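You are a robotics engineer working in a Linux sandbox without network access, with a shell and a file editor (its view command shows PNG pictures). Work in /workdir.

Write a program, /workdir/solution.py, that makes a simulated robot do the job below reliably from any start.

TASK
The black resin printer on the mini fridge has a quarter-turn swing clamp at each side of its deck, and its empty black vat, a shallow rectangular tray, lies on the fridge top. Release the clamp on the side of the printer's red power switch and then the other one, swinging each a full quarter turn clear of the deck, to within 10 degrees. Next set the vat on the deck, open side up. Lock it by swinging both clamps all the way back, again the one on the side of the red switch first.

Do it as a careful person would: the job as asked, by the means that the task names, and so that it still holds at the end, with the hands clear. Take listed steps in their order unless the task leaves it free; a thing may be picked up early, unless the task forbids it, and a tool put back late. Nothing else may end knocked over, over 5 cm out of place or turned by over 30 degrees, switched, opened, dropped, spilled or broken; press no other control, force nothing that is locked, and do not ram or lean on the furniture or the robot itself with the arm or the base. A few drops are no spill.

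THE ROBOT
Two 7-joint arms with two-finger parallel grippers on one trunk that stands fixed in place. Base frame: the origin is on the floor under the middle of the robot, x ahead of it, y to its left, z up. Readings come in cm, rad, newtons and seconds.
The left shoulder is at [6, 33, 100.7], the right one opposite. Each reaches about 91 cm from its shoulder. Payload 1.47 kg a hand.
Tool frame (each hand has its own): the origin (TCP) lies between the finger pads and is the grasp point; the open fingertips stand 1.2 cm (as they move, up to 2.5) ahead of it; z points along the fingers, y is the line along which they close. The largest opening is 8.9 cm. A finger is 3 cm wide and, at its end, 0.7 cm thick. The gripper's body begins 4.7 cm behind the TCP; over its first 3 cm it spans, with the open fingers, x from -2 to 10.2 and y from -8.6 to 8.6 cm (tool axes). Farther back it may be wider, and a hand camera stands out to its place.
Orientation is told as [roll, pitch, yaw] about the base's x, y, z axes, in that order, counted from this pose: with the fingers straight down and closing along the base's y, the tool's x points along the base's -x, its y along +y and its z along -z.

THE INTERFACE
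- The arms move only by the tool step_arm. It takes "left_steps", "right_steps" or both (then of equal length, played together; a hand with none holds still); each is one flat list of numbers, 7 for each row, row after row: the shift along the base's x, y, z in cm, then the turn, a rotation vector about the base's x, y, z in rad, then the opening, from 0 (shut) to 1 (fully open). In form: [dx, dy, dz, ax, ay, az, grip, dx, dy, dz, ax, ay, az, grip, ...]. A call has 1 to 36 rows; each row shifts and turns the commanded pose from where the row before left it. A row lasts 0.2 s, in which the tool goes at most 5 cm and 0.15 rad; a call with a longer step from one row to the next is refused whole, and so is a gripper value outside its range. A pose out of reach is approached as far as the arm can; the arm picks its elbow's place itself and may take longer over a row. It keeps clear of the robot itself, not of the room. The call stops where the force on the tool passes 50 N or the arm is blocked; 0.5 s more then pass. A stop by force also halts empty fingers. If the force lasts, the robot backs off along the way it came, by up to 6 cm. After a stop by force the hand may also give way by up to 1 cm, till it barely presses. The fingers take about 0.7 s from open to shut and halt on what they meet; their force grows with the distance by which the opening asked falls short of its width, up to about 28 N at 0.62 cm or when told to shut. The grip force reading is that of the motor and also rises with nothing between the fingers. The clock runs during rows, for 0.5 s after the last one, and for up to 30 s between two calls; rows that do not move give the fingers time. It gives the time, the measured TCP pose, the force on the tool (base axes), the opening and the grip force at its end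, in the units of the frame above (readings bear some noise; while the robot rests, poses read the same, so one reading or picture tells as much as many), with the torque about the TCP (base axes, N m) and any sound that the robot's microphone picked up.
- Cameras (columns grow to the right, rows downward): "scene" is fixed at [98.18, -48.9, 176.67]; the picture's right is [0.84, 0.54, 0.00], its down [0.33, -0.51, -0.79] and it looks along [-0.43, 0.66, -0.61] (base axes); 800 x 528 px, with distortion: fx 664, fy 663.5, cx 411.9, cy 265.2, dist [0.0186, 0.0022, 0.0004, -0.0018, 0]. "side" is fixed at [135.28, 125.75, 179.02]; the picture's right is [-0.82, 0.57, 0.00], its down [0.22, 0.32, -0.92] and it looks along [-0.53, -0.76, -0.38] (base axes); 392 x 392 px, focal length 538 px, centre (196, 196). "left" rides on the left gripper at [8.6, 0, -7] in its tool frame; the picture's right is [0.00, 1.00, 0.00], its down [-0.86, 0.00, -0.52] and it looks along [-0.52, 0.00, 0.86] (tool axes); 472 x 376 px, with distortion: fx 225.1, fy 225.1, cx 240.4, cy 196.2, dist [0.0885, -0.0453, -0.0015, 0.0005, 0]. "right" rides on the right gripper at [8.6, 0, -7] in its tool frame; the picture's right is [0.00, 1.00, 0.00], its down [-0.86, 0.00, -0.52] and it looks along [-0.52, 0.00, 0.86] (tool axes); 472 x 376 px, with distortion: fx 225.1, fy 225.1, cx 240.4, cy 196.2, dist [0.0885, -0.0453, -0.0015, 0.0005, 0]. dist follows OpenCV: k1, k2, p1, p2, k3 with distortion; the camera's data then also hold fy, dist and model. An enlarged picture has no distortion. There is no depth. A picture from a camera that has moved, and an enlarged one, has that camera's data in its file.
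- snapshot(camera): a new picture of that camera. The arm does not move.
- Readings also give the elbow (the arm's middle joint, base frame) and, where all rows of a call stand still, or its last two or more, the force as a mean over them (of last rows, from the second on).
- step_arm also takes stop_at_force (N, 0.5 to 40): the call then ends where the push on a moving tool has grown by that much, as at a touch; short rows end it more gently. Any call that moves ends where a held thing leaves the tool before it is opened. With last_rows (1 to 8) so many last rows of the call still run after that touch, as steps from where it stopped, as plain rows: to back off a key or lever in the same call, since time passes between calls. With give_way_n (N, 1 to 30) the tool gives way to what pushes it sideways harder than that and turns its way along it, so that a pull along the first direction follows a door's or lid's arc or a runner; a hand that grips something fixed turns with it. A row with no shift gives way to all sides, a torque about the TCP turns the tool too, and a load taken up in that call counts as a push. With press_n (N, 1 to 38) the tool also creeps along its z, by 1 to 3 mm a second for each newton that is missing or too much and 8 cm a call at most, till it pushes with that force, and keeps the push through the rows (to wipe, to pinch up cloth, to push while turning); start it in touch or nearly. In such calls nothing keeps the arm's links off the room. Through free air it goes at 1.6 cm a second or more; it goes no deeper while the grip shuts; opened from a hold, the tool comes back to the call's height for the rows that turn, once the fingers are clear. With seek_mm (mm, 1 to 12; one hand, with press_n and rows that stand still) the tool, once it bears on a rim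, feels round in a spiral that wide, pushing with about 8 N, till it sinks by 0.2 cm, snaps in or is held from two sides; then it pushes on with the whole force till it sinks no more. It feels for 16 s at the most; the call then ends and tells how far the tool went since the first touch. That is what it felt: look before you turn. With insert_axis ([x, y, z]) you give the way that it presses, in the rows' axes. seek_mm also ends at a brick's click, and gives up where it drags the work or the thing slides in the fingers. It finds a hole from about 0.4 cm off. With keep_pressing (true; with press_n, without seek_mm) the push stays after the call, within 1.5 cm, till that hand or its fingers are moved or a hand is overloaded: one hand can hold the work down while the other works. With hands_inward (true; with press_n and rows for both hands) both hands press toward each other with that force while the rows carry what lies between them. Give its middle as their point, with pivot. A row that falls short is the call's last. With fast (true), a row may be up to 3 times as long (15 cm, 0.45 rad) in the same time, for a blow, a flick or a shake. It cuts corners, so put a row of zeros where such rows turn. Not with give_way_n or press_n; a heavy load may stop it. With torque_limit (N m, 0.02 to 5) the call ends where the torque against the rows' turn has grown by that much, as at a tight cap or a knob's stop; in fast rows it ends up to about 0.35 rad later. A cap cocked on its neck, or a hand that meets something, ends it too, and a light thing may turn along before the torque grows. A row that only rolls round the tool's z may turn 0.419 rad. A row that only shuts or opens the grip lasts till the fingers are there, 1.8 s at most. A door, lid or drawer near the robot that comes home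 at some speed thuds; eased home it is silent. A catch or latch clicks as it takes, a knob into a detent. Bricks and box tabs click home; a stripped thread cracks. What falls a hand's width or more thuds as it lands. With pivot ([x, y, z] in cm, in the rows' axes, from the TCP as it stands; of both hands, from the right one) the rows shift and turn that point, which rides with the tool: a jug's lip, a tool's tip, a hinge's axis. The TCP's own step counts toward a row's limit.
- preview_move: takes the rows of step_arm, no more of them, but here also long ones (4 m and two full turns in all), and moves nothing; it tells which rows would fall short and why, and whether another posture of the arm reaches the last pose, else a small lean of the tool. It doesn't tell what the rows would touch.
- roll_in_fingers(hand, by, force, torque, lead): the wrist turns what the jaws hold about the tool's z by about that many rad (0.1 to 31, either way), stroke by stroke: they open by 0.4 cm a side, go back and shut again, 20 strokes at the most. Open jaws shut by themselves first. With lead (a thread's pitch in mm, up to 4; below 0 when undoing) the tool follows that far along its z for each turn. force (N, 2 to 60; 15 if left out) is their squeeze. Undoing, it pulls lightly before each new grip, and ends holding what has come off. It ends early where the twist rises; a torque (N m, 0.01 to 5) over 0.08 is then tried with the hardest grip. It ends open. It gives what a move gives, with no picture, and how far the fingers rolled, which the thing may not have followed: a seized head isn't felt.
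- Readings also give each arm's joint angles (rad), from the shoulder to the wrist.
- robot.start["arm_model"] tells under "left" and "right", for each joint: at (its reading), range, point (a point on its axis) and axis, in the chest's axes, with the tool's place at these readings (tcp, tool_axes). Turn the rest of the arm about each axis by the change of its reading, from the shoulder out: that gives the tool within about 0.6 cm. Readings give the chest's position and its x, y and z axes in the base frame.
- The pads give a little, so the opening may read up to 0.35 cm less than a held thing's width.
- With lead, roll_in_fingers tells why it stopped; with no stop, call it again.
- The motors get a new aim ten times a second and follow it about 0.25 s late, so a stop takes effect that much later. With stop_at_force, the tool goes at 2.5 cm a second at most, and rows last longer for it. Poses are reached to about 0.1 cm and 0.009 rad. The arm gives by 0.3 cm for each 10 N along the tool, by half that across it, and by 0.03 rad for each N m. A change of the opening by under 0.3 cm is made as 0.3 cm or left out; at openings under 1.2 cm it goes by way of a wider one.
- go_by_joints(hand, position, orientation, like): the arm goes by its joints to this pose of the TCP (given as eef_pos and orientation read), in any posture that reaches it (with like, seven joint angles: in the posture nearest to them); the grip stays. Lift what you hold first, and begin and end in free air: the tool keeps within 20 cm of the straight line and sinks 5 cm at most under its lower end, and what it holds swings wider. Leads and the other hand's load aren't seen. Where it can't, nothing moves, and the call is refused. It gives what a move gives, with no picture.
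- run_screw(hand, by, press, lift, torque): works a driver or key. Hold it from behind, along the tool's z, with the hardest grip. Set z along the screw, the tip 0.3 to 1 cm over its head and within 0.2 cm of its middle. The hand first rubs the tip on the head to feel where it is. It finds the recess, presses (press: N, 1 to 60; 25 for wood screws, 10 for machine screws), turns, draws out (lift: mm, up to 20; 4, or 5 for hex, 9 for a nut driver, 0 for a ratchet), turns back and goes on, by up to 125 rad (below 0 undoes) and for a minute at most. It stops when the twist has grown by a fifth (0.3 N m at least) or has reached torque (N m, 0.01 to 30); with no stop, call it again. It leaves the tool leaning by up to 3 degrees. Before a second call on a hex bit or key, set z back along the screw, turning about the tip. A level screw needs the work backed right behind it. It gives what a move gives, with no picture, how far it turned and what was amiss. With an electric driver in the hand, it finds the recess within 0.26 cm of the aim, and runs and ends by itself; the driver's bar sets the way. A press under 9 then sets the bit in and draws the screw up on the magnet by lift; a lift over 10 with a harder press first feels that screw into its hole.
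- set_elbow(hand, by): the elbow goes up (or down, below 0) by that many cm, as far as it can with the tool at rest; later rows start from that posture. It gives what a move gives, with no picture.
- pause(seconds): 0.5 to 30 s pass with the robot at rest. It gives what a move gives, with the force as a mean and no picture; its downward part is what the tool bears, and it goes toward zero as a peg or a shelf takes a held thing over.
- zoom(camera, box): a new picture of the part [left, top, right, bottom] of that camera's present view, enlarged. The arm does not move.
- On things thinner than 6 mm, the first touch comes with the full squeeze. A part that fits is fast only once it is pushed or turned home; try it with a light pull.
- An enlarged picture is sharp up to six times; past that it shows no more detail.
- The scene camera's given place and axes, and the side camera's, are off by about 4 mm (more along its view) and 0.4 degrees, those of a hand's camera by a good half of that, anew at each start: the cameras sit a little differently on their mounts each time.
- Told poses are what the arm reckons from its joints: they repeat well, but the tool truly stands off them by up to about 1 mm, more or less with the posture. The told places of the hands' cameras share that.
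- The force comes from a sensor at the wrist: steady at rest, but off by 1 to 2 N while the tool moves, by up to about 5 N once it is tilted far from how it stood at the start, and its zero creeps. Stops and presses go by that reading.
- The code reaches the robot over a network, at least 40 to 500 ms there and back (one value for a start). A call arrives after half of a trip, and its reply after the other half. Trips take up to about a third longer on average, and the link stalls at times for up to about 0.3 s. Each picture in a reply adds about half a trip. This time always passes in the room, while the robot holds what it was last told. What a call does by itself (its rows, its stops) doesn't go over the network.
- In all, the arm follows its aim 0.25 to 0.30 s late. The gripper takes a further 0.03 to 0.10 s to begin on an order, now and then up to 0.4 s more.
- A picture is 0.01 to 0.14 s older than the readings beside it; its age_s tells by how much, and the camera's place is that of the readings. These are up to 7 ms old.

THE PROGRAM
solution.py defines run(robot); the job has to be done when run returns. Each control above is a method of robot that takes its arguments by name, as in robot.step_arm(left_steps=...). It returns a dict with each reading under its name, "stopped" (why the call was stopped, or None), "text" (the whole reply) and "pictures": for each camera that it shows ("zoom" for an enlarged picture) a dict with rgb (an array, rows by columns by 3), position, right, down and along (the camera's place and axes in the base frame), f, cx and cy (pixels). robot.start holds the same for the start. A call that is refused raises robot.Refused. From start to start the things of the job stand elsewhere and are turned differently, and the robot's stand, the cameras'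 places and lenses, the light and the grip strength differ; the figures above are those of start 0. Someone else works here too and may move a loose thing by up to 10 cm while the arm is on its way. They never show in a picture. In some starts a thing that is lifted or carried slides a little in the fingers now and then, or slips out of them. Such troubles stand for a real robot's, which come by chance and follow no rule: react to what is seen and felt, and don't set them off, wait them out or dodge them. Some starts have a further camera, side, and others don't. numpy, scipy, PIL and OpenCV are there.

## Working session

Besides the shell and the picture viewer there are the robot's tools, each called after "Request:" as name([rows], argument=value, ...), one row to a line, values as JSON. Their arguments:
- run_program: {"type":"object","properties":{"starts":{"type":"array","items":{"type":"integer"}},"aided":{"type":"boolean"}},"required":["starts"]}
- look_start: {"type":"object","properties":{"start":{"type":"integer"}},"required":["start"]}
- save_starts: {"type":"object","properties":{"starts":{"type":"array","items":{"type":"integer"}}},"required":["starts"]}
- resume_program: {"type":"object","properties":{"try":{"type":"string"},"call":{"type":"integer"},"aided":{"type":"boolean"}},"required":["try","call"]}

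Start 0 reads:
clock: 0.0
left_eef_pos: [43.36, 33.04, 122.93]
left_orientation: [0.0, 0.0, 0.0]
left_wrist_force: [0.0, 0.0, 0.0]
left_ft_torque: [0.0, 0.0, 0.0]
left_gripper_width: 8.87
left_grasp_force: 0.0
left_joint angles: [1.857, -0.808, -0.867, 1.415, -0.735, 2.176, -2.443]
left_elbow: [15.19, 49.91, 123.41]
right_eef_pos: [32.71, -32.99, 122.93]
right_orientation: [0.0, 0.002, 0.0]
right_wrist_force: [0.0, 0.0, 0.0]
right_ft_torque: [0.0, 0.0, 0.0]
right_gripper_width: 8.87
right_grasp_force: 0.0
right_joint angles: [-1.077, -0.709, 0.504, 1.728, 0.358, 2.03, 2.627]
right_elbow: [0.8, -18.07, 125.88]
chest position: [-0.01, -0.01, 100.7]
chest axes: [[1.0, 0.0, 0.0], [0.0, 1.0, 0.0], [0.0, 0.0, 1.0]]
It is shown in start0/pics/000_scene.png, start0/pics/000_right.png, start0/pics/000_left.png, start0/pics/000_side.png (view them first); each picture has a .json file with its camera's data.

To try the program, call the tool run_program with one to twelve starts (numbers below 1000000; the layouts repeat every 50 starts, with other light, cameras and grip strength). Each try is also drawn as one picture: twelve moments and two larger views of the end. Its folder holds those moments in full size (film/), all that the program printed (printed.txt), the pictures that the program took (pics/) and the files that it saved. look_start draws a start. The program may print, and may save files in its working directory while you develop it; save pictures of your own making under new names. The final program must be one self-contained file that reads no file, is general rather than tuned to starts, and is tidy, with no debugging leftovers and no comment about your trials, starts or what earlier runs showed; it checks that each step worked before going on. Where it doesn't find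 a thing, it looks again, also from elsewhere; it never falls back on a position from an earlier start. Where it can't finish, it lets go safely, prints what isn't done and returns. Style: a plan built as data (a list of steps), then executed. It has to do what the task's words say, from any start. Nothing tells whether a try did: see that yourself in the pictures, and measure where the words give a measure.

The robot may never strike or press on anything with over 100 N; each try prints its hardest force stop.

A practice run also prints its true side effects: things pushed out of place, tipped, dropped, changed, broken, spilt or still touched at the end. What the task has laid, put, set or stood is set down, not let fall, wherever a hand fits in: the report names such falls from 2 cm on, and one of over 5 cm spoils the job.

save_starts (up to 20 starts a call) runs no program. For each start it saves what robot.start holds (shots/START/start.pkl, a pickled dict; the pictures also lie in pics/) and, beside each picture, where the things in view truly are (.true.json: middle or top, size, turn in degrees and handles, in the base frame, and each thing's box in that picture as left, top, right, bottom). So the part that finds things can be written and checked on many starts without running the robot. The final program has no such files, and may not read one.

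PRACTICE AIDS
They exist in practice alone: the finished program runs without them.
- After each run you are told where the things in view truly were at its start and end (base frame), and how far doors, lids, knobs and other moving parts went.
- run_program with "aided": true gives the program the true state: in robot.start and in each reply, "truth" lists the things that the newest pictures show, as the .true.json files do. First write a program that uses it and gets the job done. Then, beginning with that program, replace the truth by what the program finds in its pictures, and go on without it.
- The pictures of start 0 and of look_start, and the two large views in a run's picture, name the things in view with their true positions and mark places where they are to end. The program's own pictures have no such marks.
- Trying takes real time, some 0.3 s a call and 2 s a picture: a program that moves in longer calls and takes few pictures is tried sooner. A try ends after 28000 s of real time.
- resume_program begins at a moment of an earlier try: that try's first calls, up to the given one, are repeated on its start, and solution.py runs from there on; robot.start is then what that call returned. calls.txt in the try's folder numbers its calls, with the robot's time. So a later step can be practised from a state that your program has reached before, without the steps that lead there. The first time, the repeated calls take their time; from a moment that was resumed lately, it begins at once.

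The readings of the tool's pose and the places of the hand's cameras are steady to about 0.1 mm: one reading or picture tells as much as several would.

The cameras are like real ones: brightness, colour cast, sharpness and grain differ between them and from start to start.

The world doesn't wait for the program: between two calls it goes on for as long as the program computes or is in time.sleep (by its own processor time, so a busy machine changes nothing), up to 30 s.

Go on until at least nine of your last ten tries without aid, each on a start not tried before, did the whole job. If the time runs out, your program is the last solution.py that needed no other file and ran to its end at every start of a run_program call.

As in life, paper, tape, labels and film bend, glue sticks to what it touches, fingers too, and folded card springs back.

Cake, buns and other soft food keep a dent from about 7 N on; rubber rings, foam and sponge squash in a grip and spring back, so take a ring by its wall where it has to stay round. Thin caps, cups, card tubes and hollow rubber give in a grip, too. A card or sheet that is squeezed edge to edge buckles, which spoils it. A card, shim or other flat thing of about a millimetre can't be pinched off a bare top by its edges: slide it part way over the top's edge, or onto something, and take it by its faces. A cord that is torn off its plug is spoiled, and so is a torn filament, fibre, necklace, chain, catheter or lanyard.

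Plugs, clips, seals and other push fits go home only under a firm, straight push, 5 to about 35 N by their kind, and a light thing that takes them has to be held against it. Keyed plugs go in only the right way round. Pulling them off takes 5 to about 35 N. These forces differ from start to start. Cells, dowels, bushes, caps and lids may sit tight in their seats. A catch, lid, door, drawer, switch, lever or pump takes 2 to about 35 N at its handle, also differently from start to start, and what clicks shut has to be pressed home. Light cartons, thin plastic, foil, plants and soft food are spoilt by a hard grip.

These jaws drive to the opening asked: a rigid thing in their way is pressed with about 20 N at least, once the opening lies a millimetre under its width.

```bash
cd /workdir; ls -laR . | head -50; for f in start0/pics/*.json; do echo $f; cat $f; echo; done; nproc; free -g; python3 -V; pip list 2>/dev/null
```

```text
.:
total 16
drwxr-xr-x  4 agent agent 4096 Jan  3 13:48 .
drwxr-xr-x 22 root  root  4096 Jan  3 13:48 ..
drwxr-xr-x  2 agent agent 4096 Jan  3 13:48 pics
drwxr-xr-x  3 agent agent 4096 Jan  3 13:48 start0

./pics:
total 8
drwxr-xr-x 2 agent agent 4096 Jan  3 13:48 .
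drwxr-xr-x 4 agent agent 4096 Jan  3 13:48 ..

./start0:
total 12
drwxr-xr-x 3 agent agent 4096 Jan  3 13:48 .
drwxr-xr-x 4 agent agent 4096 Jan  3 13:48 ..
drwxr-xr-x 2 agent agent 4096 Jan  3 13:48 pics

./start0/pics:
total 1236
drwxr-xr-x 2 agent agent   4096 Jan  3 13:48 .
drwxr-xr-x 3 agent agent   4096 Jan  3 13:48 ..
-rw-r--r-- 1 agent agent    273 Jan  1  1970 000_left.json
-rw-r--r-- 1 agent agent 213706 Jan  1  1970 000_left.png
-rw-r--r-- 1 agent agent    273 Jan  1  1970 000_right.json
-rw-r--r-- 1 agent agent 221817 Jan  1  1970 000_right.png
-rw-r--r-- 1 agent agent    272 Jan  1  1970 000_scene.json
-rw-r--r-- 1 agent agent 541229 Jan  1  1970 000_scene.png
-rw-r--r-- 1 agent agent    198 Jan  1  1970 000_side.json
-rw-r--r-- 1 agent agent 252382 Jan  1  1970 000_side.png
start0/pics/000_left.json
{"position": [34.76, 33.07, 129.88], "right": [-0.0005, 1.0, -0.0012], "down": [0.8561, 0.001, 0.5169], "along": [0.5169, -0.0007, -0.8561], "f": 225.1, "cx": 240.4, "cy": 196.2, "fy": 225.1, "dist": [0.0885, -0.0453, -0.0015, 0.0005, 0], "model": "radial", "age_s": 0.043}
start0/pics/000_right.json
{"position": [24.02, -32.97, 129.92], "right": [-0.0005, 1.0, 0.0004], "down": [0.8563, 0.0002, 0.5165], "along": [0.5165, 0.0006, -0.8563], "f": 225.1, "cx": 240.4, "cy": 196.2, "fy": 225.1, "dist": [0.0885, -0.0453, -0.0015, 0.0005, 0], "model": "radial", "age_s": 0.048}
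start0/pics/000_scene.json
{"position": [98.18, -48.9, 176.67], "right": [0.8392, 0.5438, 0.0], "down": [0.3327, -0.5134, -0.791], "along": [-0.4301, 0.6639, -0.6118], "f": 664.0, "cx": 411.9, "cy": 265.2, "fy": 663.5, "dist": [0.0186, 0.0022, 0.0004, -0.0018, 0], "model": "radial", "age_s": 0.029}
start0/pics/000_side.json
{"position": [135.28, 125.75, 179.02], "right": [-0.8217, 0.5699, 0.0], "down": [0.2189, 0.3157, -0.9233], "along": [-0.5261, -0.7587, -0.3841], "f": 538.5, "cx": 196.0, "cy": 196.0, "age_s": 0.026}
2
               total        used        free      shared  buff/cache   available
Mem:               3           0           3           0           0           3
Swap:              0           0           0
Python 3.13.15
```

View /workdir/start0/pics/000_scene.png

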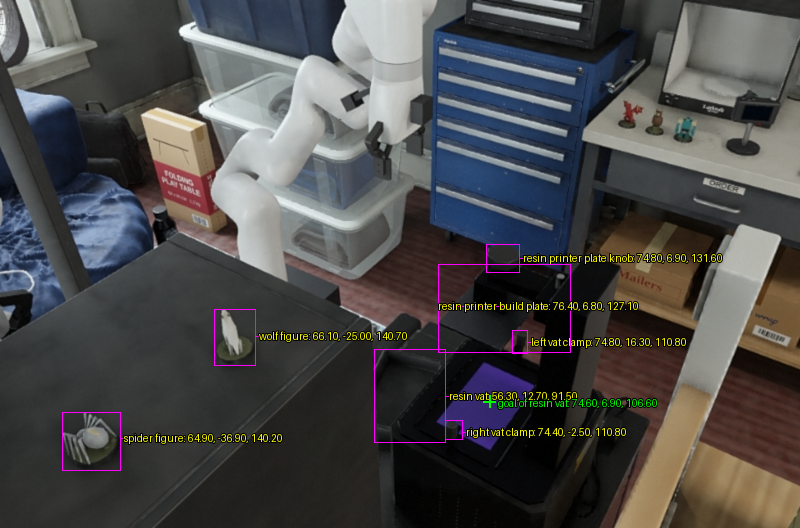

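View /workdir/start0/pics/000_right.png

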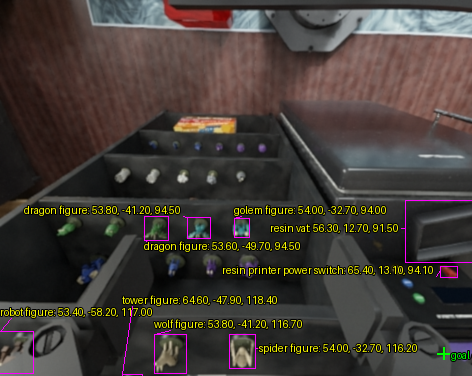

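View /workdir/start0/pics/000_left.png

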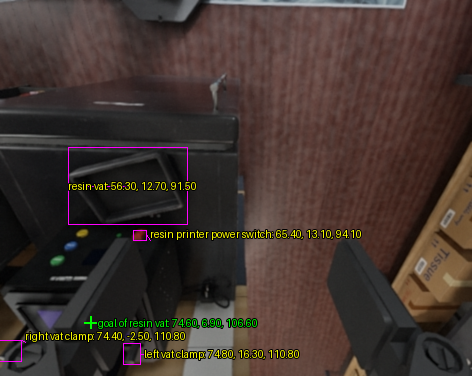

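View /workdir/start0/pics/000_side.png

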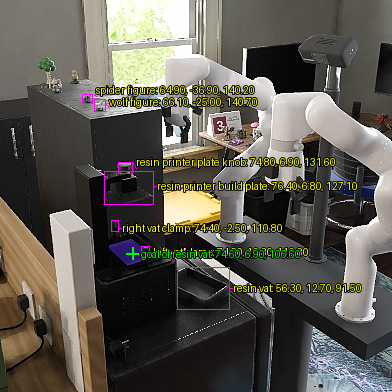

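Request:
save_starts(starts=[0,1,2,3,4,5,6,7,8,9,10,11,12,13,14,15,16,17,18,19])

```text
shots/0: start.pkl, pics/000_scene.true.json, pics/000_right.true.json, pics/000_left.true.json, pics/000_side.true.json
shots/1: start.pkl, pics/000_scene.true.json, pics/000_right.true.json, pics/000_left.true.json, pics/000_side.true.json
shots/2: start.pkl, pics/000_scene.true.json, pics/000_right.true.json, pics/000_left.true.json, pics/000_side.true.json
shots/3: start.pkl, pics/000_scene.true.json, pics/000_right.true.json, pics/000_left.true.json, pics/000_side.true.json
shots/4: start.pkl, pics/000_scene.true.json, pics/000_right.true.json, pics/000_left.true.json, pics/000_side.true.json
shots/5: start.pkl, pics/000_scene.true.json, pics/000_right.true.json, pics/000_left.true.json, pics/000_side.true.json
shots/6: start.pkl, pics/000_scene.true.json, pics/000_right.true.json, pics/000_left.true.json, pics/000_side.true.json
shots/7: start.pkl, pics/000_scene.true.json, pics/000_right.true.json, pics/000_left.true.json, pics/000_side.true.json
shots/8: start.pkl, pics/000_scene.true.json, pics/000_right.true.json, pics/000_left.true.json, pics/000_side.true.json
shots/9: start.pkl, pics/000_scene.true.json, pics/000_right.true.json, pics/000_left.true.json, pics/000_side.true.json
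shots/10: start.pkl, pics/000_scene.true.json, pics/000_right.true.json, pics/000_left.true.json, pics/000_side.true.json
shots/11: start.pkl, pics/000_scene.true.json, pics/000_right.true.json, pics/000_left.true.json, pics/000_side.true.json
shots/12: start.pkl, pics/000_scene.true.json, pics/000_right.true.json, pics/000_left.true.json, pics/000_side.true.json
shots/13: start.pkl, pics/000_scene.true.json, pics/000_right.true.json, pics/000_left.true.json, pics/000_side.true.json
shots/14: start.pkl, pics/000_scene.true.json, pics/000_right.true.json, pics/000_left.true.json, pics/000_side.true.json
shots/15: start.pkl, pics/000_scene.true.json, pics/000_right.true.json, pics/000_left.true.json, pics/000_side.true.json
shots/16: start.pkl, pics/000_scene.true.json, pics/000_right.true.json, pics/000_left.true.json, pics/000_side.true.json
shots/17: start.pkl, pics/000_scene.true.json, pics/000_right.true.json, pics/000_left.true.json, pics/000_side.true.json
shots/18: start.pkl, pics/000_scene.true.json, pics/000_right.true.json, pics/000_left.true.json, pics/000_side.true.json
shots/19: start.pkl, pics/000_scene.true.json, pics/000_right.true.json, pics/000_left.true.json, pics/000_side.true.json
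```

```bash
cd /workdir; ls -R shots/0 shots/1; cat shots/0/pics/000_scene.true.json; echo; cat shots/0/pics/000_left.true.json; echo; python3 -c "
import pickle
d=pickle.load(open('shots/0/start.pkl','rb'))
for k,v in d.items():
    if k=='pictures':
        for c,p in v.items(): print(c,{a:(b.shape if hasattr(b,'shape') and len(b.shape)>1 else b) for a,b in p.items()})
    else: print(k,repr(v))
"; python3 -c "
import numpy, scipy, cv2, PIL; print(numpy.__version__, scipy.__version__, cv2.__version__, PIL.__version__)
import importlib
for m in ['matplotlib','sklearn','torch','skimage','numba']:
    try: importlib.import_module(m); print(m,'ok')
    except Exception as e: print(m,'no')
"; which gcc g++
```

```text
shots/0:
pics
start.pkl

shots/0/pics:
000_left.json
000_left.png
000_left.true.json
000_right.json
000_right.png
000_right.true.json
000_scene.json
000_scene.png
000_scene.true.json
000_side.json
000_side.png
000_side.true.json

shots/1:
pics
start.pkl

shots/1/pics:
000_left.json
000_left.png
000_left.true.json
000_right.json
000_right.png
000_right.true.json
000_scene.json
000_scene.png
000_scene.true.json
000_side.json
000_side.png
000_side.true.json
{"time_s": 0.0, "things": [{"name": "left vat clamp", "centre": [74.8, 16.3, 110.8], "handles": [[74.9, 16.5, 111.4]], "moves": "turns", "axis": [0.0, 0.0, -1.0], "pivot": [74.9, 16.5, 110.0], "now": 0.0, "shut_open": [0.0, 90.0], "box": [512, 330, 527, 353]}, {"name": "right vat clamp", "centre": [74.4, -2.5, 110.8], "handles": [[74.4, -2.7, 111.4]], "moves": "turns", "axis": [0.0, 0.0, 1.0], "pivot": [74.4, -2.7, 110.0], "now": 0.0, "shut_open": [0.0, 90.0], "box": [445, 420, 462, 439]}, {"name": "resin vat", "centre": [56.3, 12.7, 91.5], "size": [17.2, 11.4, 3.0], "yaw": -75.0, "tilt": 0, "foot_top_z": [90.0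, 93.0], "box": [374, 349, 445, 442]}, {"name": "resin printer deck", "top": [74.6, 6.9, 106.6], "size": [17.0, 11.6], "yaw": -91.0}, {"name": "spider figure", "centre": [54.0, -32.7, 116.2], "size": [3.2, 3.2, 2.4], "yaw": -92.0, "tilt": 0, "foot_top_z": [115.0, 117.4]}, {"name": "wolf figure", "centre": [53.8, -41.2, 116.7], "size": [3.2, 3.5, 3.4], "yaw": -65.0, "tilt": 0, "foot_top_z": [115.0, 118.4]}, {"name": "robot figure", "centre": [53.4, -58.2, 117.0], "size": [3.2, 3.2, 4.0], "yaw": -86.0, "tilt": 0, "foot_top_z": [115.0, 119.0]}, {"name": "tower figure", "centre": [64.6, -47.9, 118.4], "size": [4.8, 4.8, 6.9], "yaw": -108.0, "tilt": 0, "foot_top_z": [115.0, 121.9]}, {"name": "golem figure", "centre": [54.0, -32.7, 94.0], "size": [3.2, 3.2, 4.0], "yaw": -91.0, "tilt": 0, "foot_top_z": [92.0, 96.0]}, {"name": "spider figure", "centre": [64.9, -36.9, 140.2], "size": [3.2, 3.2, 2.4], "yaw": -81.0, "tilt": 0, "foot_top_z": [139.0, 141.4], "box": [62, 412, 120, 470]}, {"name": "dragon figure", "centre": [53.8, -41.2, 94.5], "size": [4.4, 3.2, 4.9], "yaw": -92.0, "tilt": 0, "foot_top_z": [92.0, 96.9]}, {"name": "wolf figure", "centre": [66.1, -25.0, 140.7], "size": [3.2, 3.5, 3.4], "yaw": -121.0, "tilt": 0, "foot_top_z": [139.0, 142.4], "box": [214, 309, 255, 365]}, {"name": "dragon figure", "centre": [53.6, -49.7, 94.5], "size": [4.4, 3.2, 4.9], "yaw": -91.0, "tilt": 0, "foot_top_z": [92.0, 96.9]}, {"name": "resin printer power switch", "centre": [65.4, 13.1, 94.1], "handles": [[64.8, 13.1, 94.9]], "moves": "turns", "axis": [0.02, 1.0, 0.0], "pivot": [65.6, 13.1, 94.2], "now": -12.0, "shut_open": [-12.0, 12.0]}, {"name": "resin printer plate knob", "centre": [74.8, 6.9, 131.6], "handles": [[74.8, 6.9, 131.7]], "moves": "turns", "axis": [0.0, 0.0, 1.0], "pivot": [74.8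, 6.9, 130.9], "now": 0.0, "shut_open": [0.0, 120.0], "box": [486, 244, 519, 272]}, {"name": "resin printer build plate", "centre": [76.4, 6.8, 127.1], "moves": "slides", "axis": [0.0, 0.0, -1.0], "now": 0.09, "shut_open": [0.0, 17.6], "box": [438, 264, 570, 352]}]}
{"time_s": 0.0, "things": [{"name": "left vat clamp", "centre": [74.8, 16.3, 110.8], "handles": [[74.9, 16.5, 111.4]], "moves": "turns", "axis": [0.0, 0.0, -1.0], "pivot": [74.9, 16.5, 110.0], "now": 0.0, "shut_open": [0.0, 90.0], "box": [123, 343, 140, 364]}, {"name": "right vat clamp", "centre": [74.4, -2.5, 110.8], "handles": [[74.4, -2.7, 111.4]], "moves": "turns", "axis": [0.0, 0.0, 1.0], "pivot": [74.4, -2.7, 110.0], "now": 0.0, "shut_open": [0.0, 90.0], "box": [-2, 340, 21, 361]}, {"name": "resin vat", "centre": [56.3, 12.7, 91.5], "size": [17.2, 11.4, 3.0], "yaw": -75.0, "tilt": 0, "foot_top_z": [90.0, 93.0], "box": [68, 147, 187, 224]}, {"name": "resin printer deck", "top": [74.6, 6.9, 106.6], "size": [17.0, 11.6], "yaw": -91.0}, {"name": "spider figure", "centre": [54.0, -32.7, 116.2], "size": [3.2, 3.2, 2.4], "yaw": -92.0, "tilt": 0, "foot_top_z": [115.0, 117.4]}, {"name": "wolf figure", "centre": [53.8, -41.2, 116.7], "size": [3.2, 3.5, 3.4], "yaw": -65.0, "tilt": 0, "foot_top_z": [115.0, 118.4]}, {"name": "robot figure", "centre": [53.4, -58.2, 117.0], "size": [3.2, 3.2, 4.0], "yaw": -86.0, "tilt": 0, "foot_top_z": [115.0, 119.0]}, {"name": "tower figure", "centre": [64.6, -47.9, 118.4], "size": [4.8, 4.8, 6.9], "yaw": -108.0, "tilt": 0, "foot_top_z": [115.0, 121.9]}, {"name": "golem figure", "centre": [54.0, -32.7, 94.0], "size": [3.2, 3.2, 4.0], "yaw": -91.0, "tilt": 0, "foot_top_z": [92.0, 96.0]}, {"name": "spider figure", "centre": [64.9, -36.9, 140.2], "size": [3.2, 3.2, 2.4], "yaw": -81.0,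 "tilt": 0, "foot_top_z": [139.0, 141.4]}, {"name": "dragon figure", "centre": [53.8, -41.2, 94.5], "size": [4.4, 3.2, 4.9], "yaw": -92.0, "tilt": 0, "foot_top_z": [92.0, 96.9]}, {"name": "wolf figure", "centre": [66.1, -25.0, 140.7], "size": [3.2, 3.5, 3.4], "yaw": -121.0, "tilt": 0, "foot_top_z": [139.0, 142.4]}, {"name": "dragon figure", "centre": [53.6, -49.7, 94.5], "size": [4.4, 3.2, 4.9], "yaw": -91.0, "tilt": 0, "foot_top_z": [92.0, 96.9]}, {"name": "resin printer power switch", "centre": [65.4, 13.1, 94.1], "handles": [[64.8, 13.1, 94.9]], "moves": "turns", "axis": [0.02, 1.0, 0.0], "pivot": [65.6, 13.1, 94.2], "now": -12.0, "shut_open": [-12.0, 12.0], "box": [133, 230, 146, 240]}, {"name": "resin printer plate knob", "centre": [74.8, 6.9, 131.6], "handles": [[74.8, 6.9, 131.7]], "moves": "turns", "axis": [0.0, 0.0, 1.0], "pivot": [74.8, 6.9, 130.9], "now": 0.0, "shut_open": [0.0, 120.0]}, {"name": "resin printer build plate", "centre": [76.4, 6.8, 127.1], "moves": "slides", "axis": [0.0, 0.0, -1.0], "now": 0.09, "shut_open": [0.0, 17.6]}]}
stopped None
text 'clock: 0.0\nleft_eef_pos: [43.36, 33.04, 122.93]\nleft_orientation: [0.0, 0.0, 0.0]\nleft_wrist_force: [0.0, 0.0, 0.0]\nleft_ft_torque: [0.0, 0.0, 0.0]\nleft_gripper_width: 8.87\nleft_grasp_force: 0.0\nleft_joint angles: [1.857, -0.808, -0.867, 1.415, -0.735, 2.176, -2.443]\nleft_elbow: [15.19, 49.91, 123.41]\nright_eef_pos: [32.71, -32.99, 122.93]\nright_orientation: [0.0, 0.002, 0.0]\nright_wrist_force: [0.0, 0.0, 0.0]\nright_ft_torque: [0.0, 0.0, 0.0]\nright_gripper_width: 8.87\nright_grasp_force: 0.0\nright_joint angles: [-1.077, -0.709, 0.504, 1.728, 0.358, 2.03, 2.627]\nright_elbow: [0.8, -18.07, 125.88]\nchest position: [-0.01, -0.01, 100.7]\nchest axes: [[1.0, 0.0, 0.0], [0.0, 1.0, 0.0], [0.0, 0.0,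 1.0]]'
clock 0.0
left_eef_pos [43.36, 33.04, 122.93]
left_orientation [0.0, 0.0, 0.0]
left_wrist_force [0.0, 0.0, 0.0]
left_ft_torque [0.0, 0.0, 0.0]
left_gripper_width 8.87
left_grasp_force 0.0
left_joint angles [1.857, -0.808, -0.867, 1.415, -0.735, 2.176, -2.443]
left_elbow [15.19, 49.91, 123.41]
right_eef_pos [32.71, -32.99, 122.93]
right_orientation [0.0, 0.002, 0.0]
right_wrist_force [0.0, 0.0, 0.0]
right_ft_torque [0.0, 0.0, 0.0]
right_gripper_width 8.87
right_grasp_force 0.0
right_joint angles [-1.077, -0.709, 0.504, 1.728, 0.358, 2.03, 2.627]
right_elbow [0.8, -18.07, 125.88]
chest position [-0.01, -0.01, 100.7]
chest axes [[1.0, 0.0, 0.0], [0.0, 1.0, 0.0], [0.0, 0.0, 1.0]]
scene {'position': array([ 98.18, -48.9 , 176.67]), 'right': array([0.8392, 0.5438, 0.    ]), 'down': array([ 0.3327, -0.5134, -0.791 ]), 'along': array([-0.4301,  0.6639, -0.6118]), 'f': 664.0, 'cx': 411.9, 'cy': 265.2, 'fy': 663.5, 'dist': array([ 0.0186,  0.0022,  0.0004, -0.0018,  0.    ]), 'model': 'radial', 'age_s': 0.029, 'rgb': (528, 800, 3)}
right {'position': array([ 24.02, -32.97, 129.92]), 'right': array([-5.e-04,  1.e+00,  4.e-04]), 'down': array([8.563e-01, 2.000e-04, 5.165e-01]), 'along': array([ 5.165e-01,  6.000e-04, -8.563e-01]), 'f': 225.1, 'cx': 240.4, 'cy': 196.2, 'fy': 225.1, 'dist': array([ 0.0885, -0.0453, -0.0015,  0.0005,  0.    ]), 'model': 'radial', 'age_s': 0.048, 'rgb': (376, 472, 3)}
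left {'position': array([ 34.76,  33.07, 129.88]), 'right': array([-5.0e-04,  1.0e+00, -1.2e-03]), 'down': array([0.8561, 0.001 , 0.5169]), 'along': array([ 5.169e-01, -7.000e-04, -8.561e-01]), 'f': 225.1, 'cx': 240.4, 'cy': 196.2, 'fy': 225.1, 'dist': array([ 0.0885, -0.0453, -0.0015,  0.0005,  0.    ]), 'model': 'radial', 'age_s': 0.043, 'rgb': (376, 472, 3)}
side {'position': array([135.28, 125.75, 179.02]), 'right': array([-0.8217,  0.5699,  0.    ]), 'down': array([ 0.2189,  0.3157, -0.9233]), 'along': array([-0.5261, -0.7587, -0.3841]), 'f': 538.5, 'cx': 196.0, 'cy': 196.0, 'age_s': 0.026, 'rgb': (392, 392, 3)}
arm_model {'left': {'at': [1.85651, -0.80791, -0.8676, 1.41459, -0.73391, 2.17643, -2.44329], 'range': [[-3.05433, 3.05433], [-2.02458, 2.05949], [-3.05433, 3.05433], [-0.05236, 3.15905], [-3.05433, 3.05433], [-1.65806, 3.10669], [-3.05433, 3.05433]], 'point': [[6.0, 33.0, 0.0], [6.0, 33.0, 0.0], [11.97, 53.32, 20.25], [15.15, 49.94, 22.7], [37.56, 37.94, 46.92], [37.56, 37.94, 46.92], [43.38, 33.05, 37.22]], 'axis': [[0.0, 0.0, -1.0], [0.9594, -0.2819, 0.0], [-0.2038, -0.6936, -0.691], [0.7691, 0.3233, -0.5514], [-0.6301, 0.5281, -0.5693], [0.6428, 0.7661, -0.0009], [0.0005, 0.0007, 1.0]], 'slides': [False, False, False, False, False, False, False], 'tcp': [43.37, 33.04, 22.24], 'tool_axes': [[-1.0, -0.0002, 0.0005], [-0.0002, 1.0, -0.0007], [-0.0005, -0.0007, -1.0]]}, 'right': {'at': [-1.076, -0.70773, 0.50457, 1.72857, 0.35832, 2.03052, 2.62724], 'range': [[-3.05433, 3.05433], [-2.02458, 2.05949], [-3.05433, 3.05433], [-0.05236, 3.15905], [-3.05433, 3.05433], [-1.65806, 3.10669], [-3.05433, 3.05433]], 'point': [[6.0, -33.0, 0.0], [6.0, -33.0, 0.0], [-3.05, -16.23, 22.26], [0.85, -18.1, 25.25], [26.12, -29.27, 46.92], [26.12, -29.27, 46.92], [32.73, -33.0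, 37.21]], 'axis': [[0.0, 0.0, 1.0], [0.8801, 0.4748, 0.0], [-0.3087, 0.5722, 0.7598], [0.596, 0.7389, -0.3143], [0.7806, -0.4412, 0.4428], [0.492, 0.8706, 0.0002], [-0.0009, 0.0007, -1.0]], 'slides': [False, False, False, False, False, False, False], 'tcp': [32.71, -32.99, 22.23], 'tool_axes': [[-1.0, 0.0, 0.0009], [0.0, 1.0, 0.0007], [-0.0009, 0.0007, -1.0]]}}
2.3.5 1.16.1 4.12.0 12.3.0
matplotlib no
sklearn no
torch no
skimage no
numba nowhich: no gcc in (/usr/local/sbin:/usr/local/bin:/usr/sbin:/usr/bin:/sbin:/bin)
which: no g++ in (/usr/local/sbin:/usr/local/bin:/usr/sbin:/usr/bin:/sbin:/bin)
```

Request:
save_starts(starts=[20,21,22,23,24,25,26,27,28,29])

```text
shots/20: start.pkl, pics/000_scene.true.json, pics/000_right.true.json, pics/000_left.true.json, pics/000_side.true.json
shots/21: start.pkl, pics/000_scene.true.json, pics/000_right.true.json, pics/000_left.true.json, pics/000_side.true.json
shots/22: start.pkl, pics/000_scene.true.json, pics/000_right.true.json, pics/000_left.true.json, pics/000_side.true.json
shots/23: start.pkl, pics/000_scene.true.json, pics/000_right.true.json, pics/000_left.true.json, pics/000_side.true.json
shots/24: start.pkl, pics/000_scene.true.json, pics/000_right.true.json, pics/000_left.true.json, pics/000_side.true.json
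shots/25: start.pkl, pics/000_scene.true.json, pics/000_right.true.json, pics/000_left.true.json, pics/000_side.true.json
shots/26: start.pkl, pics/000_scene.true.json, pics/000_right.true.json, pics/000_left.true.json, pics/000_side.true.json
shots/27: start.pkl, pics/000_scene.true.json, pics/000_right.true.json, pics/000_left.true.json, pics/000_side.true.json
shots/28: start.pkl, pics/000_scene.true.json, pics/000_right.true.json, pics/000_left.true.json, pics/000_side.true.json
shots/29: start.pkl, pics/000_scene.true.json, pics/000_right.true.json, pics/000_left.true.json, pics/000_side.true.json
```

```bash
cd /workdir; mkdir -p dev; cat > dev/tab.py <<'E'
import pickle, json, glob, numpy as np
for s in range(30):
    d=pickle.load(open(f'shots/{s}/start.pkl','rb'))
    T={}
    for f in glob.glob(f'shots/{s}/pics/*.true.json'):
        for t in json.load(open(f))['things']: T[t['name']]=t
    g=lambda n,k: T[n][k] if n in T else None
    print(s, list(d['pictures']), 'L',d['left_eef_pos'],'R',d['right_eef_pos'], 'chest',d['chest position'])
    print('   deck',g('resin printer deck','top'),g('resin printer deck','yaw'),g('resin printer deck','size'),'vat',g('resin vat','centre'),g('resin vat','yaw'),g('resin vat','size'),g('resin vat','tilt'))
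    print('   Lc',g('left vat clamp','pivot'),g('left vat clamp','axis'),g('left vat clamp','now'),'Rc',g('right vat clamp','pivot'),g('right vat clamp','axis'),g('right vat clamp','now'),'sw',g('resin printer power switch','centre'),g('resin printer power switch','now'),'bp',g('resin printer build plate','centre'),g('resin printer build plate','now'))
    print('   scene',d['pictures']['scene']['position'],d['pictures']['scene']['along'],d['pictures']['scene']['f'], d['pictures']['scene']['rgb'].shape, 'hand f',d['pictures']['left']['f'],d['pictures']['left']['rgb'].shape, np.round(d['pictures']['left']['position']-np.array(d['left_eef_pos']),1), d['pictures']['left']['along'])
E
python3 dev/tab.py
```

```text
0 ['scene', 'right', 'left', 'side'] L [43.36, 33.04, 122.93] R [32.71, -32.99, 122.93] chest [-0.01, -0.01, 100.7]
   deck [74.6, 6.9, 106.6] -91.0 [17.0, 11.6] vat [56.3, 12.7, 91.5] -75.0 [17.2, 11.4, 3.0] 0
   Lc [74.9, 16.5, 110.0] [0.0, 0.0, -1.0] 0.0 Rc [74.4, -2.7, 110.0] [0.0, 0.0, 1.0] 0.0 sw [65.4, 13.1, 94.1] -12.0 bp [76.4, 6.8, 127.1] 0.09
   scene [ 98.18 -48.9  176.67] [-0.4301  0.6639 -0.6118] 664.0 (528, 800, 3) hand f 225.1 (376, 472, 3) [-8.6  0.   6.9] [ 5.169e-01 -7.000e-04 -8.561e-01]
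1 ['scene', 'right', 'left', 'side'] L [43.38, 33.08, 122.98] R [32.69, -32.98, 122.92] chest [-0.01, -0.01, 100.72]
   deck [66.4, 0.6, 106.6] -90.0 [17.0, 11.6] vat [46.6, 0.3, 91.5] -80.0 [17.2, 11.4, 3.0] 0
   Lc [66.4, 10.2, 110.0] [0.0, 0.0, -1.0] 0.0 Rc [66.4, -9.0, 110.0] [0.0, 0.0, 1.0] 0.0 sw None None bp None None
   scene [ 95.54 -53.1  160.88] [-0.5329  0.7028 -0.4713] 558.7 (528, 800, 3) hand f 225.1 (376, 472, 3) [-8.6 -0.   6.9] [ 0.5164  0.0036 -0.8564]
2 ['scene', 'right', 'left', 'side'] L [32.71, 33.02, 122.92] R [32.71, -33.02, 122.92] chest [-0.02, 0.02, 100.69]
   deck [78.1, -1.5, 106.6] -91.0 [17.0, 11.6] vat [60.3, 2.0, 91.5] -103.0 [17.2, 11.4, 3.0] 0
   Lc [78.2, 8.1, 110.0] [0.0, 0.0, -1.0] 0.0 Rc [78.0, -11.1, 110.0] [0.0, 0.0, 1.0] 0.0 sw None None bp None None
   scene [ 16.06 -56.47 220.98] [ 0.4012  0.5016 -0.7665] 708.2 (528, 800, 3) hand f 225.1 (376, 472, 3) [-8.6  0.   6.9] [ 0.5157  0.0031 -0.8567]
3 ['scene', 'right', 'left', 'side'] L [32.73, 33.02, 122.95] R [32.71, -33.01, 122.93] chest [-0.01, 0.0, 100.7]
   deck [63.5, 2.5, 106.6] -87.0 [17.0, 11.6] vat [46.7, 4.5, 91.5] 93.0 [17.2, 11.4, 3.0] 0
   Lc [63.1, 12.1, 110.0] [0.0, 0.0, -1.0] 0.0 Rc [63.9, -7.1, 110.0] [0.0, 0.0, 1.0] 0.0 sw None None bp None None
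   scene [ 15.45 -41.96 184.07] [ 0.4309  0.6125 -0.6627] 672.4 (528, 800, 3) hand f 225.1 (376, 472, 3) [-8.6  0.   6.9] [ 0.5189 -0.0016 -0.8548]
4 ['scene', 'right', 'left', 'side'] L [32.7, 33.02, 122.91] R [32.78, -33.0, 122.95] chest [-0.0, -0.01, 100.71]
   deck [75.2, 3.6, 106.6] -89.0 [17.0, 11.6] vat [58.2, 4.1, 91.5] 87.0 [17.2, 11.4, 3.0] 0
   Lc [75.1, 13.2, 110.0] [0.0, 0.0, -1.0] 0.0 Rc [75.3, -6.0, 110.0] [0.0, 0.0, 1.0] 0.0 sw None None bp None None
   scene [ 95.72  51.99 177.85] [-0.5163 -0.5258 -0.676 ] 708.2 (528, 800, 3) hand f 225.1 (376, 472, 3) [-8.6  0.   6.9] [ 5.149e-01  6.000e-04 -8.572e-01]
5 ['scene', 'right', 'left', 'side'] L [32.75, 32.98, 122.97] R [28.41, -14.82, 137.36] chest [-0.0, -0.0, 100.7]
   deck [69.4, 1.1, 106.6] -92.0 [17.0, 11.6] vat [49.3, 0.2, 91.5] 82.0 [17.2, 11.4, 3.0] 0
   Lc [69.8, 10.7, 110.0] [0.0, 0.0, -1.0] 0.0 Rc [69.0, -8.5, 110.0] [0.0, 0.0, 1.0] 0.0 sw None None bp None None
   scene [ 46.09  63.86 180.06] [ 0.1492 -0.7196 -0.6782] 708.2 (528, 800, 3) hand f 225.1 (376, 472, 3) [-8.6  0.   6.9] [ 5.183e-01  7.000e-04 -8.552e-01]
6 ['scene', 'right', 'left', 'side'] L [27.88, 15.74, 137.45] R [32.73, -32.99, 122.95] chest [-0.01, 0.02, 100.71]
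   deck [64.2, 3.8, 106.6] -85.0 [17.0, 11.6] vat [44.5, 4.8, 91.5] -85.0 [17.2, 11.4, 3.0] 0
   Lc [63.5, 13.3, 110.0] [0.0, 0.0, -1.0] 0.0 Rc [65.0, -5.8, 110.0] [0.0, 0.0, 1.0] 0.0 sw None None bp None None
   scene [ 31.54  40.78 190.67] [ 0.2796 -0.4622 -0.8415] 667.9 (528, 800, 3) hand f 225.1 (376, 472, 3) [-8.6  0.   7. ] [ 5.161e-01 -3.000e-04 -8.566e-01]
7 ['scene', 'right', 'left', 'side'] L [32.68, 33.01, 122.95] R [27.11, -17.14, 137.44] chest [0.0, -0.01, 100.72]
   deck [74.1, -6.0, 106.6] -52.0 [17.0, 11.6] vat [57.0, -11.9, 91.5] -48.0 [17.2, 11.4, 3.0] 0
   Lc [68.1, 1.5, 110.0] [0.0, 0.0, -1.0] 0.0 Rc [80.1, -13.5, 110.0] [0.0, 0.0, 1.0] 0.0 sw None None bp None None
   scene [ 40.12 -75.17 166.52] [ 0.2212  0.837  -0.5005] 580.1 (528, 800, 3) hand f 225.1 (376, 472, 3) [-8.6  0.   7. ] [ 5.151e-01  5.000e-04 -8.572e-01]
8 ['scene', 'right', 'left', 'side'] L [32.7, 33.02, 122.94] R [32.78, -33.02, 122.92] chest [0.0, 0.0, 100.69]
   deck [62.8, 3.5, 106.6] -84.0 [17.0, 11.6] vat [45.2, 0.5, 91.5] -79.0 [17.2, 11.4, 3.0] 0
   Lc [61.8, 13.0, 110.0] [0.0, 0.0, -1.0] 0.0 Rc [63.8, -6.1, 110.0] [0.0, 0.0, 1.0] 0.0 sw None None bp None None
   scene [ 55.79  99.94 182.28] [-0.0806 -0.8456 -0.5278] 708.2 (528, 800, 3) hand f 225.1 (376, 472, 3) [-8.6  0.   6.9] [ 5.164e-01 -1.000e-04 -8.563e-01]
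9 ['scene', 'right', 'left', 'side'] L [32.68, 33.02, 122.93] R [32.7, -32.98, 122.94] chest [0.01, -0.02, 100.71]
   deck [76.8, -5.1, 106.6] -88.0 [17.0, 11.6] vat [58.9, -11.5, 91.5] -93.0 [17.2, 11.4, 3.0] 0
   Lc [76.4, 4.5, 110.0] [0.0, 0.0, -1.0] 0.0 Rc [77.2, -14.7, 110.0] [0.0, 0.0, 1.0] 0.0 sw None None bp None None
   scene [ 35.1   69.9  169.07] [ 0.3321 -0.8047 -0.492 ] 697.2 (528, 800, 3) hand f 225.1 (376, 472, 3) [-8.6  0.   6.9] [ 5.172e-01  6.000e-04 -8.559e-01]
10 ['scene', 'right', 'left', 'side'] L [43.34, 33.03, 122.93] R [32.71, -33.03, 122.94] chest [0.01, -0.01, 100.72]
   deck [72.2, -1.3, 106.6] -87.0 [17.0, 11.6] vat [53.6, 0.9, 91.5] -74.0 [17.2, 11.4, 3.0] 0
   Lc [71.6, 8.2, 110.0] [0.0, 0.0, -1.0] 0.0 Rc [72.8, -10.9, 110.0] [0.0, 0.0, 1.0] 0.0 sw None None bp None None
   scene [105.58 -46.26 168.3 ] [-0.5772  0.5895 -0.5651] 586.4 (528, 800, 3) hand f 225.1 (376, 472, 3) [-8.6  0.   7. ] [ 0.5159 -0.0015 -0.8566]
11 ['scene', 'right', 'left', 'side'] L [32.74, 33.04, 122.93] R [32.68, -33.0, 122.94] chest [-0.01, 0.01, 100.71]
   deck [66.3, 6.0, 106.6] -48.0 [17.0, 11.6] vat [55.2, -8.1, 91.5] -55.0 [17.2, 11.4, 3.0] 0
   Lc [59.9, 13.2, 110.0] [0.0, 0.0, -1.0] 0.0 Rc [72.7, -1.1, 110.0] [0.0, 0.0, 1.0] 0.0 sw None None bp [67.6, 7.2, 127.1] 0.09
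   scene [ 61.35 -46.83 188.73] [-0.1599  0.5882 -0.7928] 568.9 (528, 800, 3) hand f 225.1 (376, 472, 3) [-8.6 -0.   6.9] [ 0.5159  0.0013 -0.8566]
12 ['scene', 'right', 'left', 'side'] L [26.68, 17.78, 137.42] R [32.68, -33.04, 122.98] chest [0.01, 0.02, 100.69]
   deck [68.2, 12.0, 106.6] -84.0 [17.0, 11.6] vat [50.1, 3.1, 91.5] -104.0 [17.2, 11.4, 3.0] 0
   Lc [67.1, 21.6, 110.0] [0.0, 0.0, -1.0] 0.0 Rc [69.2, 2.5, 110.0] [0.0, 0.0, 1.0] 0.0 sw None None bp None None
   scene [107.61 -34.8  182.48] [-0.5894  0.4905 -0.6419] 689.1 (528, 800, 3) hand f 225.1 (376, 472, 3) [-8.6  0.   6.9] [ 5.154e-01  3.000e-04 -8.569e-01]
13 ['scene', 'right', 'left', 'side'] L [28.06, 15.56, 137.4] R [32.76, -32.93, 122.92] chest [0.0, 0.0, 100.73]
   deck [68.5, 5.4, 106.6] -87.0 [17.0, 11.6] vat [46.9, 11.3, 91.5] 93.0 [17.2, 11.4, 3.0] 0
   Lc [68.0, 15.0, 110.0] [0.0, 0.0, -1.0] 0.0 Rc [69.1, -4.2, 110.0] [0.0, 0.0, 1.0] 0.0 sw None None bp None None
   scene [103.21 -55.57 166.48] [-0.5417  0.6952 -0.4725] 666.0 (528, 800, 3) hand f 225.1 (376, 472, 3) [-8.6 -0.   7. ] [ 0.5158  0.0024 -0.8567]
14 ['scene', 'right', 'left', 'side'] L [26.09, 18.58, 137.46] R [32.7, -33.02, 122.96] chest [0.0, -0.0, 100.68]
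   deck [64.0, 13.0, 106.6] -83.0 [17.0, 11.6] vat [45.9, 5.3, 91.5] -63.0 [17.2, 11.4, 3.0] 0
   Lc [62.9, 22.5, 110.0] [0.0, 0.0, -1.0] 0.0 Rc [65.1, 3.4, 110.0] [0.0, 0.0, 1.0] 0.0 sw None None bp None None
   scene [102.79 -19.8  188.78] [-0.5844  0.3591 -0.7277] 667.8 (528, 800, 3) hand f 225.1 (376, 472, 3) [-8.6  0.1  6.9] [ 0.5158  0.0013 -0.8567]
15 ['scene', 'right', 'left', 'side'] L [28.2, 15.25, 137.49] R [32.7, -33.01, 122.97] chest [-0.01, -0.0, 100.69]
   deck [65.9, 10.2, 106.6] -84.0 [17.0, 11.6] vat [47.7, 4.7, 91.5] 90.0 [17.2, 11.4, 3.0] 0
   Lc [64.8, 19.8, 110.0] [0.0, 0.0, -1.0] 0.0 Rc [66.9, 0.7, 110.0] [0.0, 0.0, 1.0] 0.0 sw None None bp None None
   scene [ 23.29  62.39 169.81] [ 0.339  -0.7226 -0.6025] 599.8 (528, 800, 3) hand f 225.1 (376, 472, 3) [-8.6  0.1  6.9] [ 5.167e-01  4.000e-04 -8.562e-01]
16 ['scene', 'right', 'left', 'side'] L [43.4, 33.0, 122.96] R [32.72, -33.06, 122.94] chest [0.0, 0.0, 100.71]
   deck [69.4, 2.2, 106.6] -91.0 [17.0, 11.6] vat [51.8, 1.4, 91.5] 87.0 [17.2, 11.4, 3.0] 0
   Lc [69.6, 11.8, 110.0] [0.0, 0.0, -1.0] 0.0 Rc [69.2, -7.4, 110.0] [0.0, 0.0, 1.0] 0.0 sw None None bp None None
   scene [ 97.2  -46.94 171.26] [-0.5097  0.6258 -0.5904] 607.6 (528, 800, 3) hand f 225.1 (376, 472, 3) [-8.6  0.   7. ] [ 5.177e-01 -6.000e-04 -8.555e-01]
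17 ['scene', 'right', 'left', 'side'] L [26.63, 17.85, 137.48] R [32.72, -33.05, 122.89] chest [-0.01, 0.0, 100.69]
   deck [61.9, 10.2, 106.6] -85.0 [17.0, 11.6] vat [42.1, 15.8, 91.5] 106.0 [17.2, 11.4, 3.0] 0
   Lc [61.1, 19.8, 110.0] [0.0, 0.0, -1.0] 0.0 Rc [62.8, 0.6, 110.0] [0.0, 0.0, 1.0] 0.0 sw None None bp None None
   scene [106.31 -57.6  210.36] [-0.4679  0.5426 -0.6976] 708.2 (528, 800, 3) hand f 225.1 (376, 472, 3) [-8.6  0.   6.9] [ 0.5173  0.     -0.8558]
18 ['scene', 'right', 'left', 'side'] L [28.14, 15.23, 137.47] R [32.72, -33.02, 122.97] chest [0.01, -0.0, 100.73]
   deck [72.1, 0.2, 106.6] -95.0 [17.0, 11.6] vat [54.9, 2.6, 91.5] -92.0 [17.2, 11.4, 3.0] 0
   Lc [72.9, 9.8, 110.0] [0.0, 0.0, -1.0] 0.0 Rc [71.2, -9.3, 110.0] [0.0, 0.0, 1.0] 0.0 sw None None bp None None
   scene [ 42.32  63.42 166.26] [ 0.1703 -0.8071 -0.5653] 557.8 (528, 800, 3) hand f 225.1 (376, 472, 3) [-8.6  0.   6.9] [ 0.515  -0.0025 -0.8572]
19 ['scene', 'right', 'left', 'side'] L [27.88, 15.8, 137.46] R [32.69, -33.0, 122.96] chest [-0.01, -0.0, 100.71]
   deck [63.0, 4.6, 106.6] -91.0 [17.0, 11.6] vat [43.7, 7.9, 91.5] -101.0 [17.2, 11.4, 3.0] 0
   Lc [63.1, 14.2, 110.0] [0.0, 0.0, -1.0] 0.0 Rc [62.8, -5.0, 110.0] [0.0, 0.0, 1.0] 0.0 sw None None bp None None
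   scene [ 94.93 -45.6  180.61] [-0.5049  0.5784 -0.6408] 679.8 (528, 800, 3) hand f 225.1 (376, 472, 3) [-8.6  0.   6.9] [ 5.173e-01 -8.000e-04 -8.558e-01]
20 ['scene', 'right', 'left', 'side'] L [25.27, 19.68, 137.47] R [32.68, -33.08, 122.94] chest [-0.0, -0.0, 100.7]
   deck [65.0, 9.9, 106.6] -86.0 [17.0, 11.6] vat [45.3, 14.8, 91.5] -109.0 [17.2, 11.4, 3.0] 0
   Lc [64.4, 19.5, 110.0] [0.0, 0.0, -1.0] 0.0 Rc [65.6, 0.4, 110.0] [0.0, 0.0, 1.0] 0.0 sw None None bp None None
   scene [ 98.24 -35.84 183.17] [-0.5245  0.5212 -0.6732] 678.6 (528, 800, 3) hand f 225.1 (376, 472, 3) [-8.6  0.   6.9] [ 0.517  -0.001  -0.8559]
21 ['scene', 'right', 'left', 'side'] L [27.67, 16.09, 137.46] R [32.7, -33.06, 122.89] chest [-0.0, 0.02, 100.71]
   deck [76.2, 3.4, 106.6] -89.0 [17.0, 11.6] vat [59.4, 8.1, 91.5] -85.0 [17.2, 11.4, 3.0] 0
   Lc [76.2, 13.0, 110.0] [0.0, 0.0, -1.0] 0.0 Rc [76.3, -6.2, 110.0] [0.0, 0.0, 1.0] 0.0 sw None None bp None None
   scene [ 31.72  83.39 199.16] [ 0.2384 -0.6879 -0.6855] 708.2 (528, 800, 3) hand f 225.1 (376, 472, 3) [-8.6  0.   6.9] [ 5.162e-01 -5.000e-04 -8.565e-01]
22 ['scene', 'right', 'left', 'side'] L [32.75, 32.97, 122.91] R [27.88, -15.85, 137.43] chest [0.03, 0.02, 100.72]
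   deck [71.8, -0.2, 106.6] -49.0 [17.0, 11.6] vat [58.6, -14.2, 91.5] -61.0 [17.2, 11.4, 3.0] 0
   Lc [65.6, 7.1, 110.0] [0.0, 0.0, -1.0] 0.0 Rc [78.1, -7.5, 110.0] [0.0, 0.0, 1.0] 0.0 sw None None bp None None
   scene [ 52.25 -60.67 181.93] [ 0.0028  0.7193 -0.6947] 572.6 (528, 800, 3) hand f 225.1 (376, 472, 3) [-8.6  0.   6.9] [ 0.5182  0.0015 -0.8553]
23 ['scene', 'right', 'left', 'side'] L [32.68, 33.0, 122.97] R [32.69, -32.95, 122.93] chest [-0.01, 0.01, 100.67]
   deck [70.9, 5.3, 106.6] -89.0 [17.0, 11.6] vat [53.0, 12.4, 91.5] -94.0 [17.2, 11.4, 3.0] 0
   Lc [70.8, 14.9, 110.0] [0.0, 0.0, -1.0] 0.0 Rc [71.0, -4.3, 110.0] [0.0, 0.0, 1.0] 0.0 sw None None bp None None
   scene [ 21.35 -36.57 189.76] [ 0.4241  0.5654 -0.7075] 690.2 (528, 800, 3) hand f 225.1 (376, 472, 3) [-8.6  0.   6.9] [ 5.186e-01 -1.000e-04 -8.550e-01]
24 ['scene', 'right', 'left', 'side'] L [43.4, 33.03, 122.95] R [32.74, -33.0, 122.94] chest [0.01, -0.0, 100.7]
   deck [66.6, 3.8, 106.6] -48.0 [17.0, 11.6] vat [54.7, -10.1, 91.5] -46.0 [17.2, 11.4, 3.0] 0
   Lc [60.1, 10.9, 110.0] [0.0, 0.0, -1.0] 0.0 Rc [73.1, -3.3, 110.0] [0.0, 0.0, 1.0] 0.0 sw [55.6, 1.9, 94.1] -12.0 bp [67.9, 4.9, 127.1] 0.09
   scene [ 38.7  -60.02 180.79] [ 0.1802  0.7303 -0.6589] 577.4 (528, 800, 3) hand f 225.1 (376, 472, 3) [-8.6 -0.   6.9] [ 5.177e-01 -6.000e-04 -8.556e-01]
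25 ['scene', 'right', 'left', 'side'] L [32.7, 32.96, 122.98] R [32.72, -33.02, 122.95] chest [0.0, -0.02, 100.69]
   deck [66.6, 3.6, 106.6] -87.0 [17.0, 11.6] vat [47.4, -4.5, 91.5] 89.0 [17.2, 11.4, 3.0] 0
   Lc [66.1, 13.2, 110.0] [0.0, 0.0, -1.0] 0.0 Rc [67.1, -6.0, 110.0] [0.0, 0.0, 1.0] 0.0 sw None None bp None None
   scene [ 50.19  67.98 169.01] [-0.0098 -0.8304 -0.5571] 708.2 (528, 800, 3) hand f 225.1 (376, 472, 3) [-8.6  0.   6.9] [ 0.5193  0.001  -0.8546]
26 ['scene', 'right', 'left', 'side'] L [32.69, 33.01, 122.89] R [32.71, -32.99, 122.93] chest [0.01, 0.0, 100.71]
   deck [75.5, -0.5, 106.6] -90.0 [17.0, 11.6] vat [56.2, -3.1, 91.5] -100.0 [17.2, 11.4, 3.0] 0
   Lc [75.4, 9.1, 110.0] [0.0, 0.0, -1.0] 0.0 Rc [75.5, -10.1, 110.0] [0.0, 0.0, 1.0] 0.0 sw None None bp None None
   scene [ 19.05 135.52 199.38] [ 0.2267 -0.8445 -0.4852] 708.2 (528, 800, 3) hand f 225.1 (376, 472, 3) [-8.6  0.   7. ] [ 0.517  -0.0014 -0.856 ]
27 ['scene', 'right', 'left', 'side'] L [43.39, 33.01, 122.93] R [32.69, -33.01, 122.95] chest [-0.0, -0.0, 100.72]
   deck [66.4, 5.5, 106.6] -87.0 [17.0, 11.6] vat [48.2, -0.3, 91.5] 92.0 [17.2, 11.4, 3.0] 0
   Lc [65.9, 15.1, 110.0] [0.0, 0.0, -1.0] 0.0 Rc [66.9, -4.1, 110.0] [0.0, 0.0, 1.0] 0.0 sw None None bp None None
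   scene [125.02 -54.94 191.08] [-0.6271  0.5129 -0.5863] 708.2 (528, 800, 3) hand f 225.1 (376, 472, 3) [-8.6  0.   6.9] [ 5.164e-01  4.000e-04 -8.564e-01]
28 ['scene', 'right', 'left', 'side'] L [43.39, 32.95, 122.97] R [28.22, -15.14, 137.43] chest [-0.01, -0.02, 100.71]
   deck [78.6, -0.8, 106.6] -88.0 [17.0, 11.6] vat [59.1, -7.2, 91.5] 108.0 [17.2, 11.4, 3.0] 0
   Lc [78.3, 8.8, 110.0] [0.0, 0.0, -1.0] 0.0 Rc [78.9, -10.4, 110.0] [0.0, 0.0, 1.0] 0.0 sw None None bp None None
   scene [ 15.76 -45.01 173.47] [ 0.5967  0.5393 -0.5943] 521.1 (528, 800, 3) hand f 225.1 (376, 472, 3) [-8.6  0.   6.9] [ 5.179e-01 -1.000e-04 -8.554e-01]
29 ['scene', 'right', 'left', 'side'] L [28.2, 15.26, 137.46] R [32.69, -33.01, 122.93] chest [0.01, -0.01, 100.7]
   deck [64.8, 0.8, 106.6] -94.0 [17.0, 11.6] vat [45.5, 9.9, 91.5] 89.0 [17.2, 11.4, 3.0] 0
   Lc [65.5, 10.3, 110.0] [0.0, 0.0, -1.0] 0.0 Rc [64.1, -8.8, 110.0] [0.0, 0.0, 1.0] 0.0 sw None None bp None None
   scene [ 92.86 -63.39 216.83] [-0.3422  0.5439 -0.7662] 708.2 (528, 800, 3) hand f 225.1 (376, 472, 3) [-8.6  0.   6.9] [ 5.160e-01 -7.000e-04 -8.565e-01]
```

```bash
cd /workdir; cat > dev/mont.py <<'E'
import pickle, sys, numpy as np, cv2
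from PIL import Image
def mont(ims, cols, w, labels=None):
    out=[]
    h=max(int(i.shape[0]*w/i.shape[1]) for i in ims)
    for k,i in enumerate(ims):
        t=np.zeros((h,w,3),np.uint8); hh=int(i.shape[0]*w/i.shape[1])
        t[:hh]=cv2.resize(i,(w,hh),interpolation=cv2.INTER_AREA if w<i.shape[1] else cv2.INTER_CUBIC)
        if labels: cv2.putText(t,str(labels[k]),(4,18),0,0.6,(255,255,0),2)
        out.append(t)
    while len(out)%cols: out.append(np.zeros_like(out[0]))
    return np.vstack([np.hstack(out[i:i+cols]) for i in range(0,len(out),cols)])
def gam(i,g=0.55): return (255*(i/255.)**g).astype(np.uint8)
if __name__=='__main__':
    for cam in ['scene','left','right']:
        for b in (0,12):
            ss=range(b,b+12)
            ims=[gam(pickle.load(open(f'shots/{s}/start.pkl','rb'))['pictures'][cam]['rgb'],0.7) for s in ss]
            Image.fromarray(mont(ims,3 if cam=='scene' else 4,600 if cam=='scene' else 460,list(ss))).save(f'dev/m_{cam}_{b}.png')
E
python3 dev/mont.py
```

```text
(no output)
```

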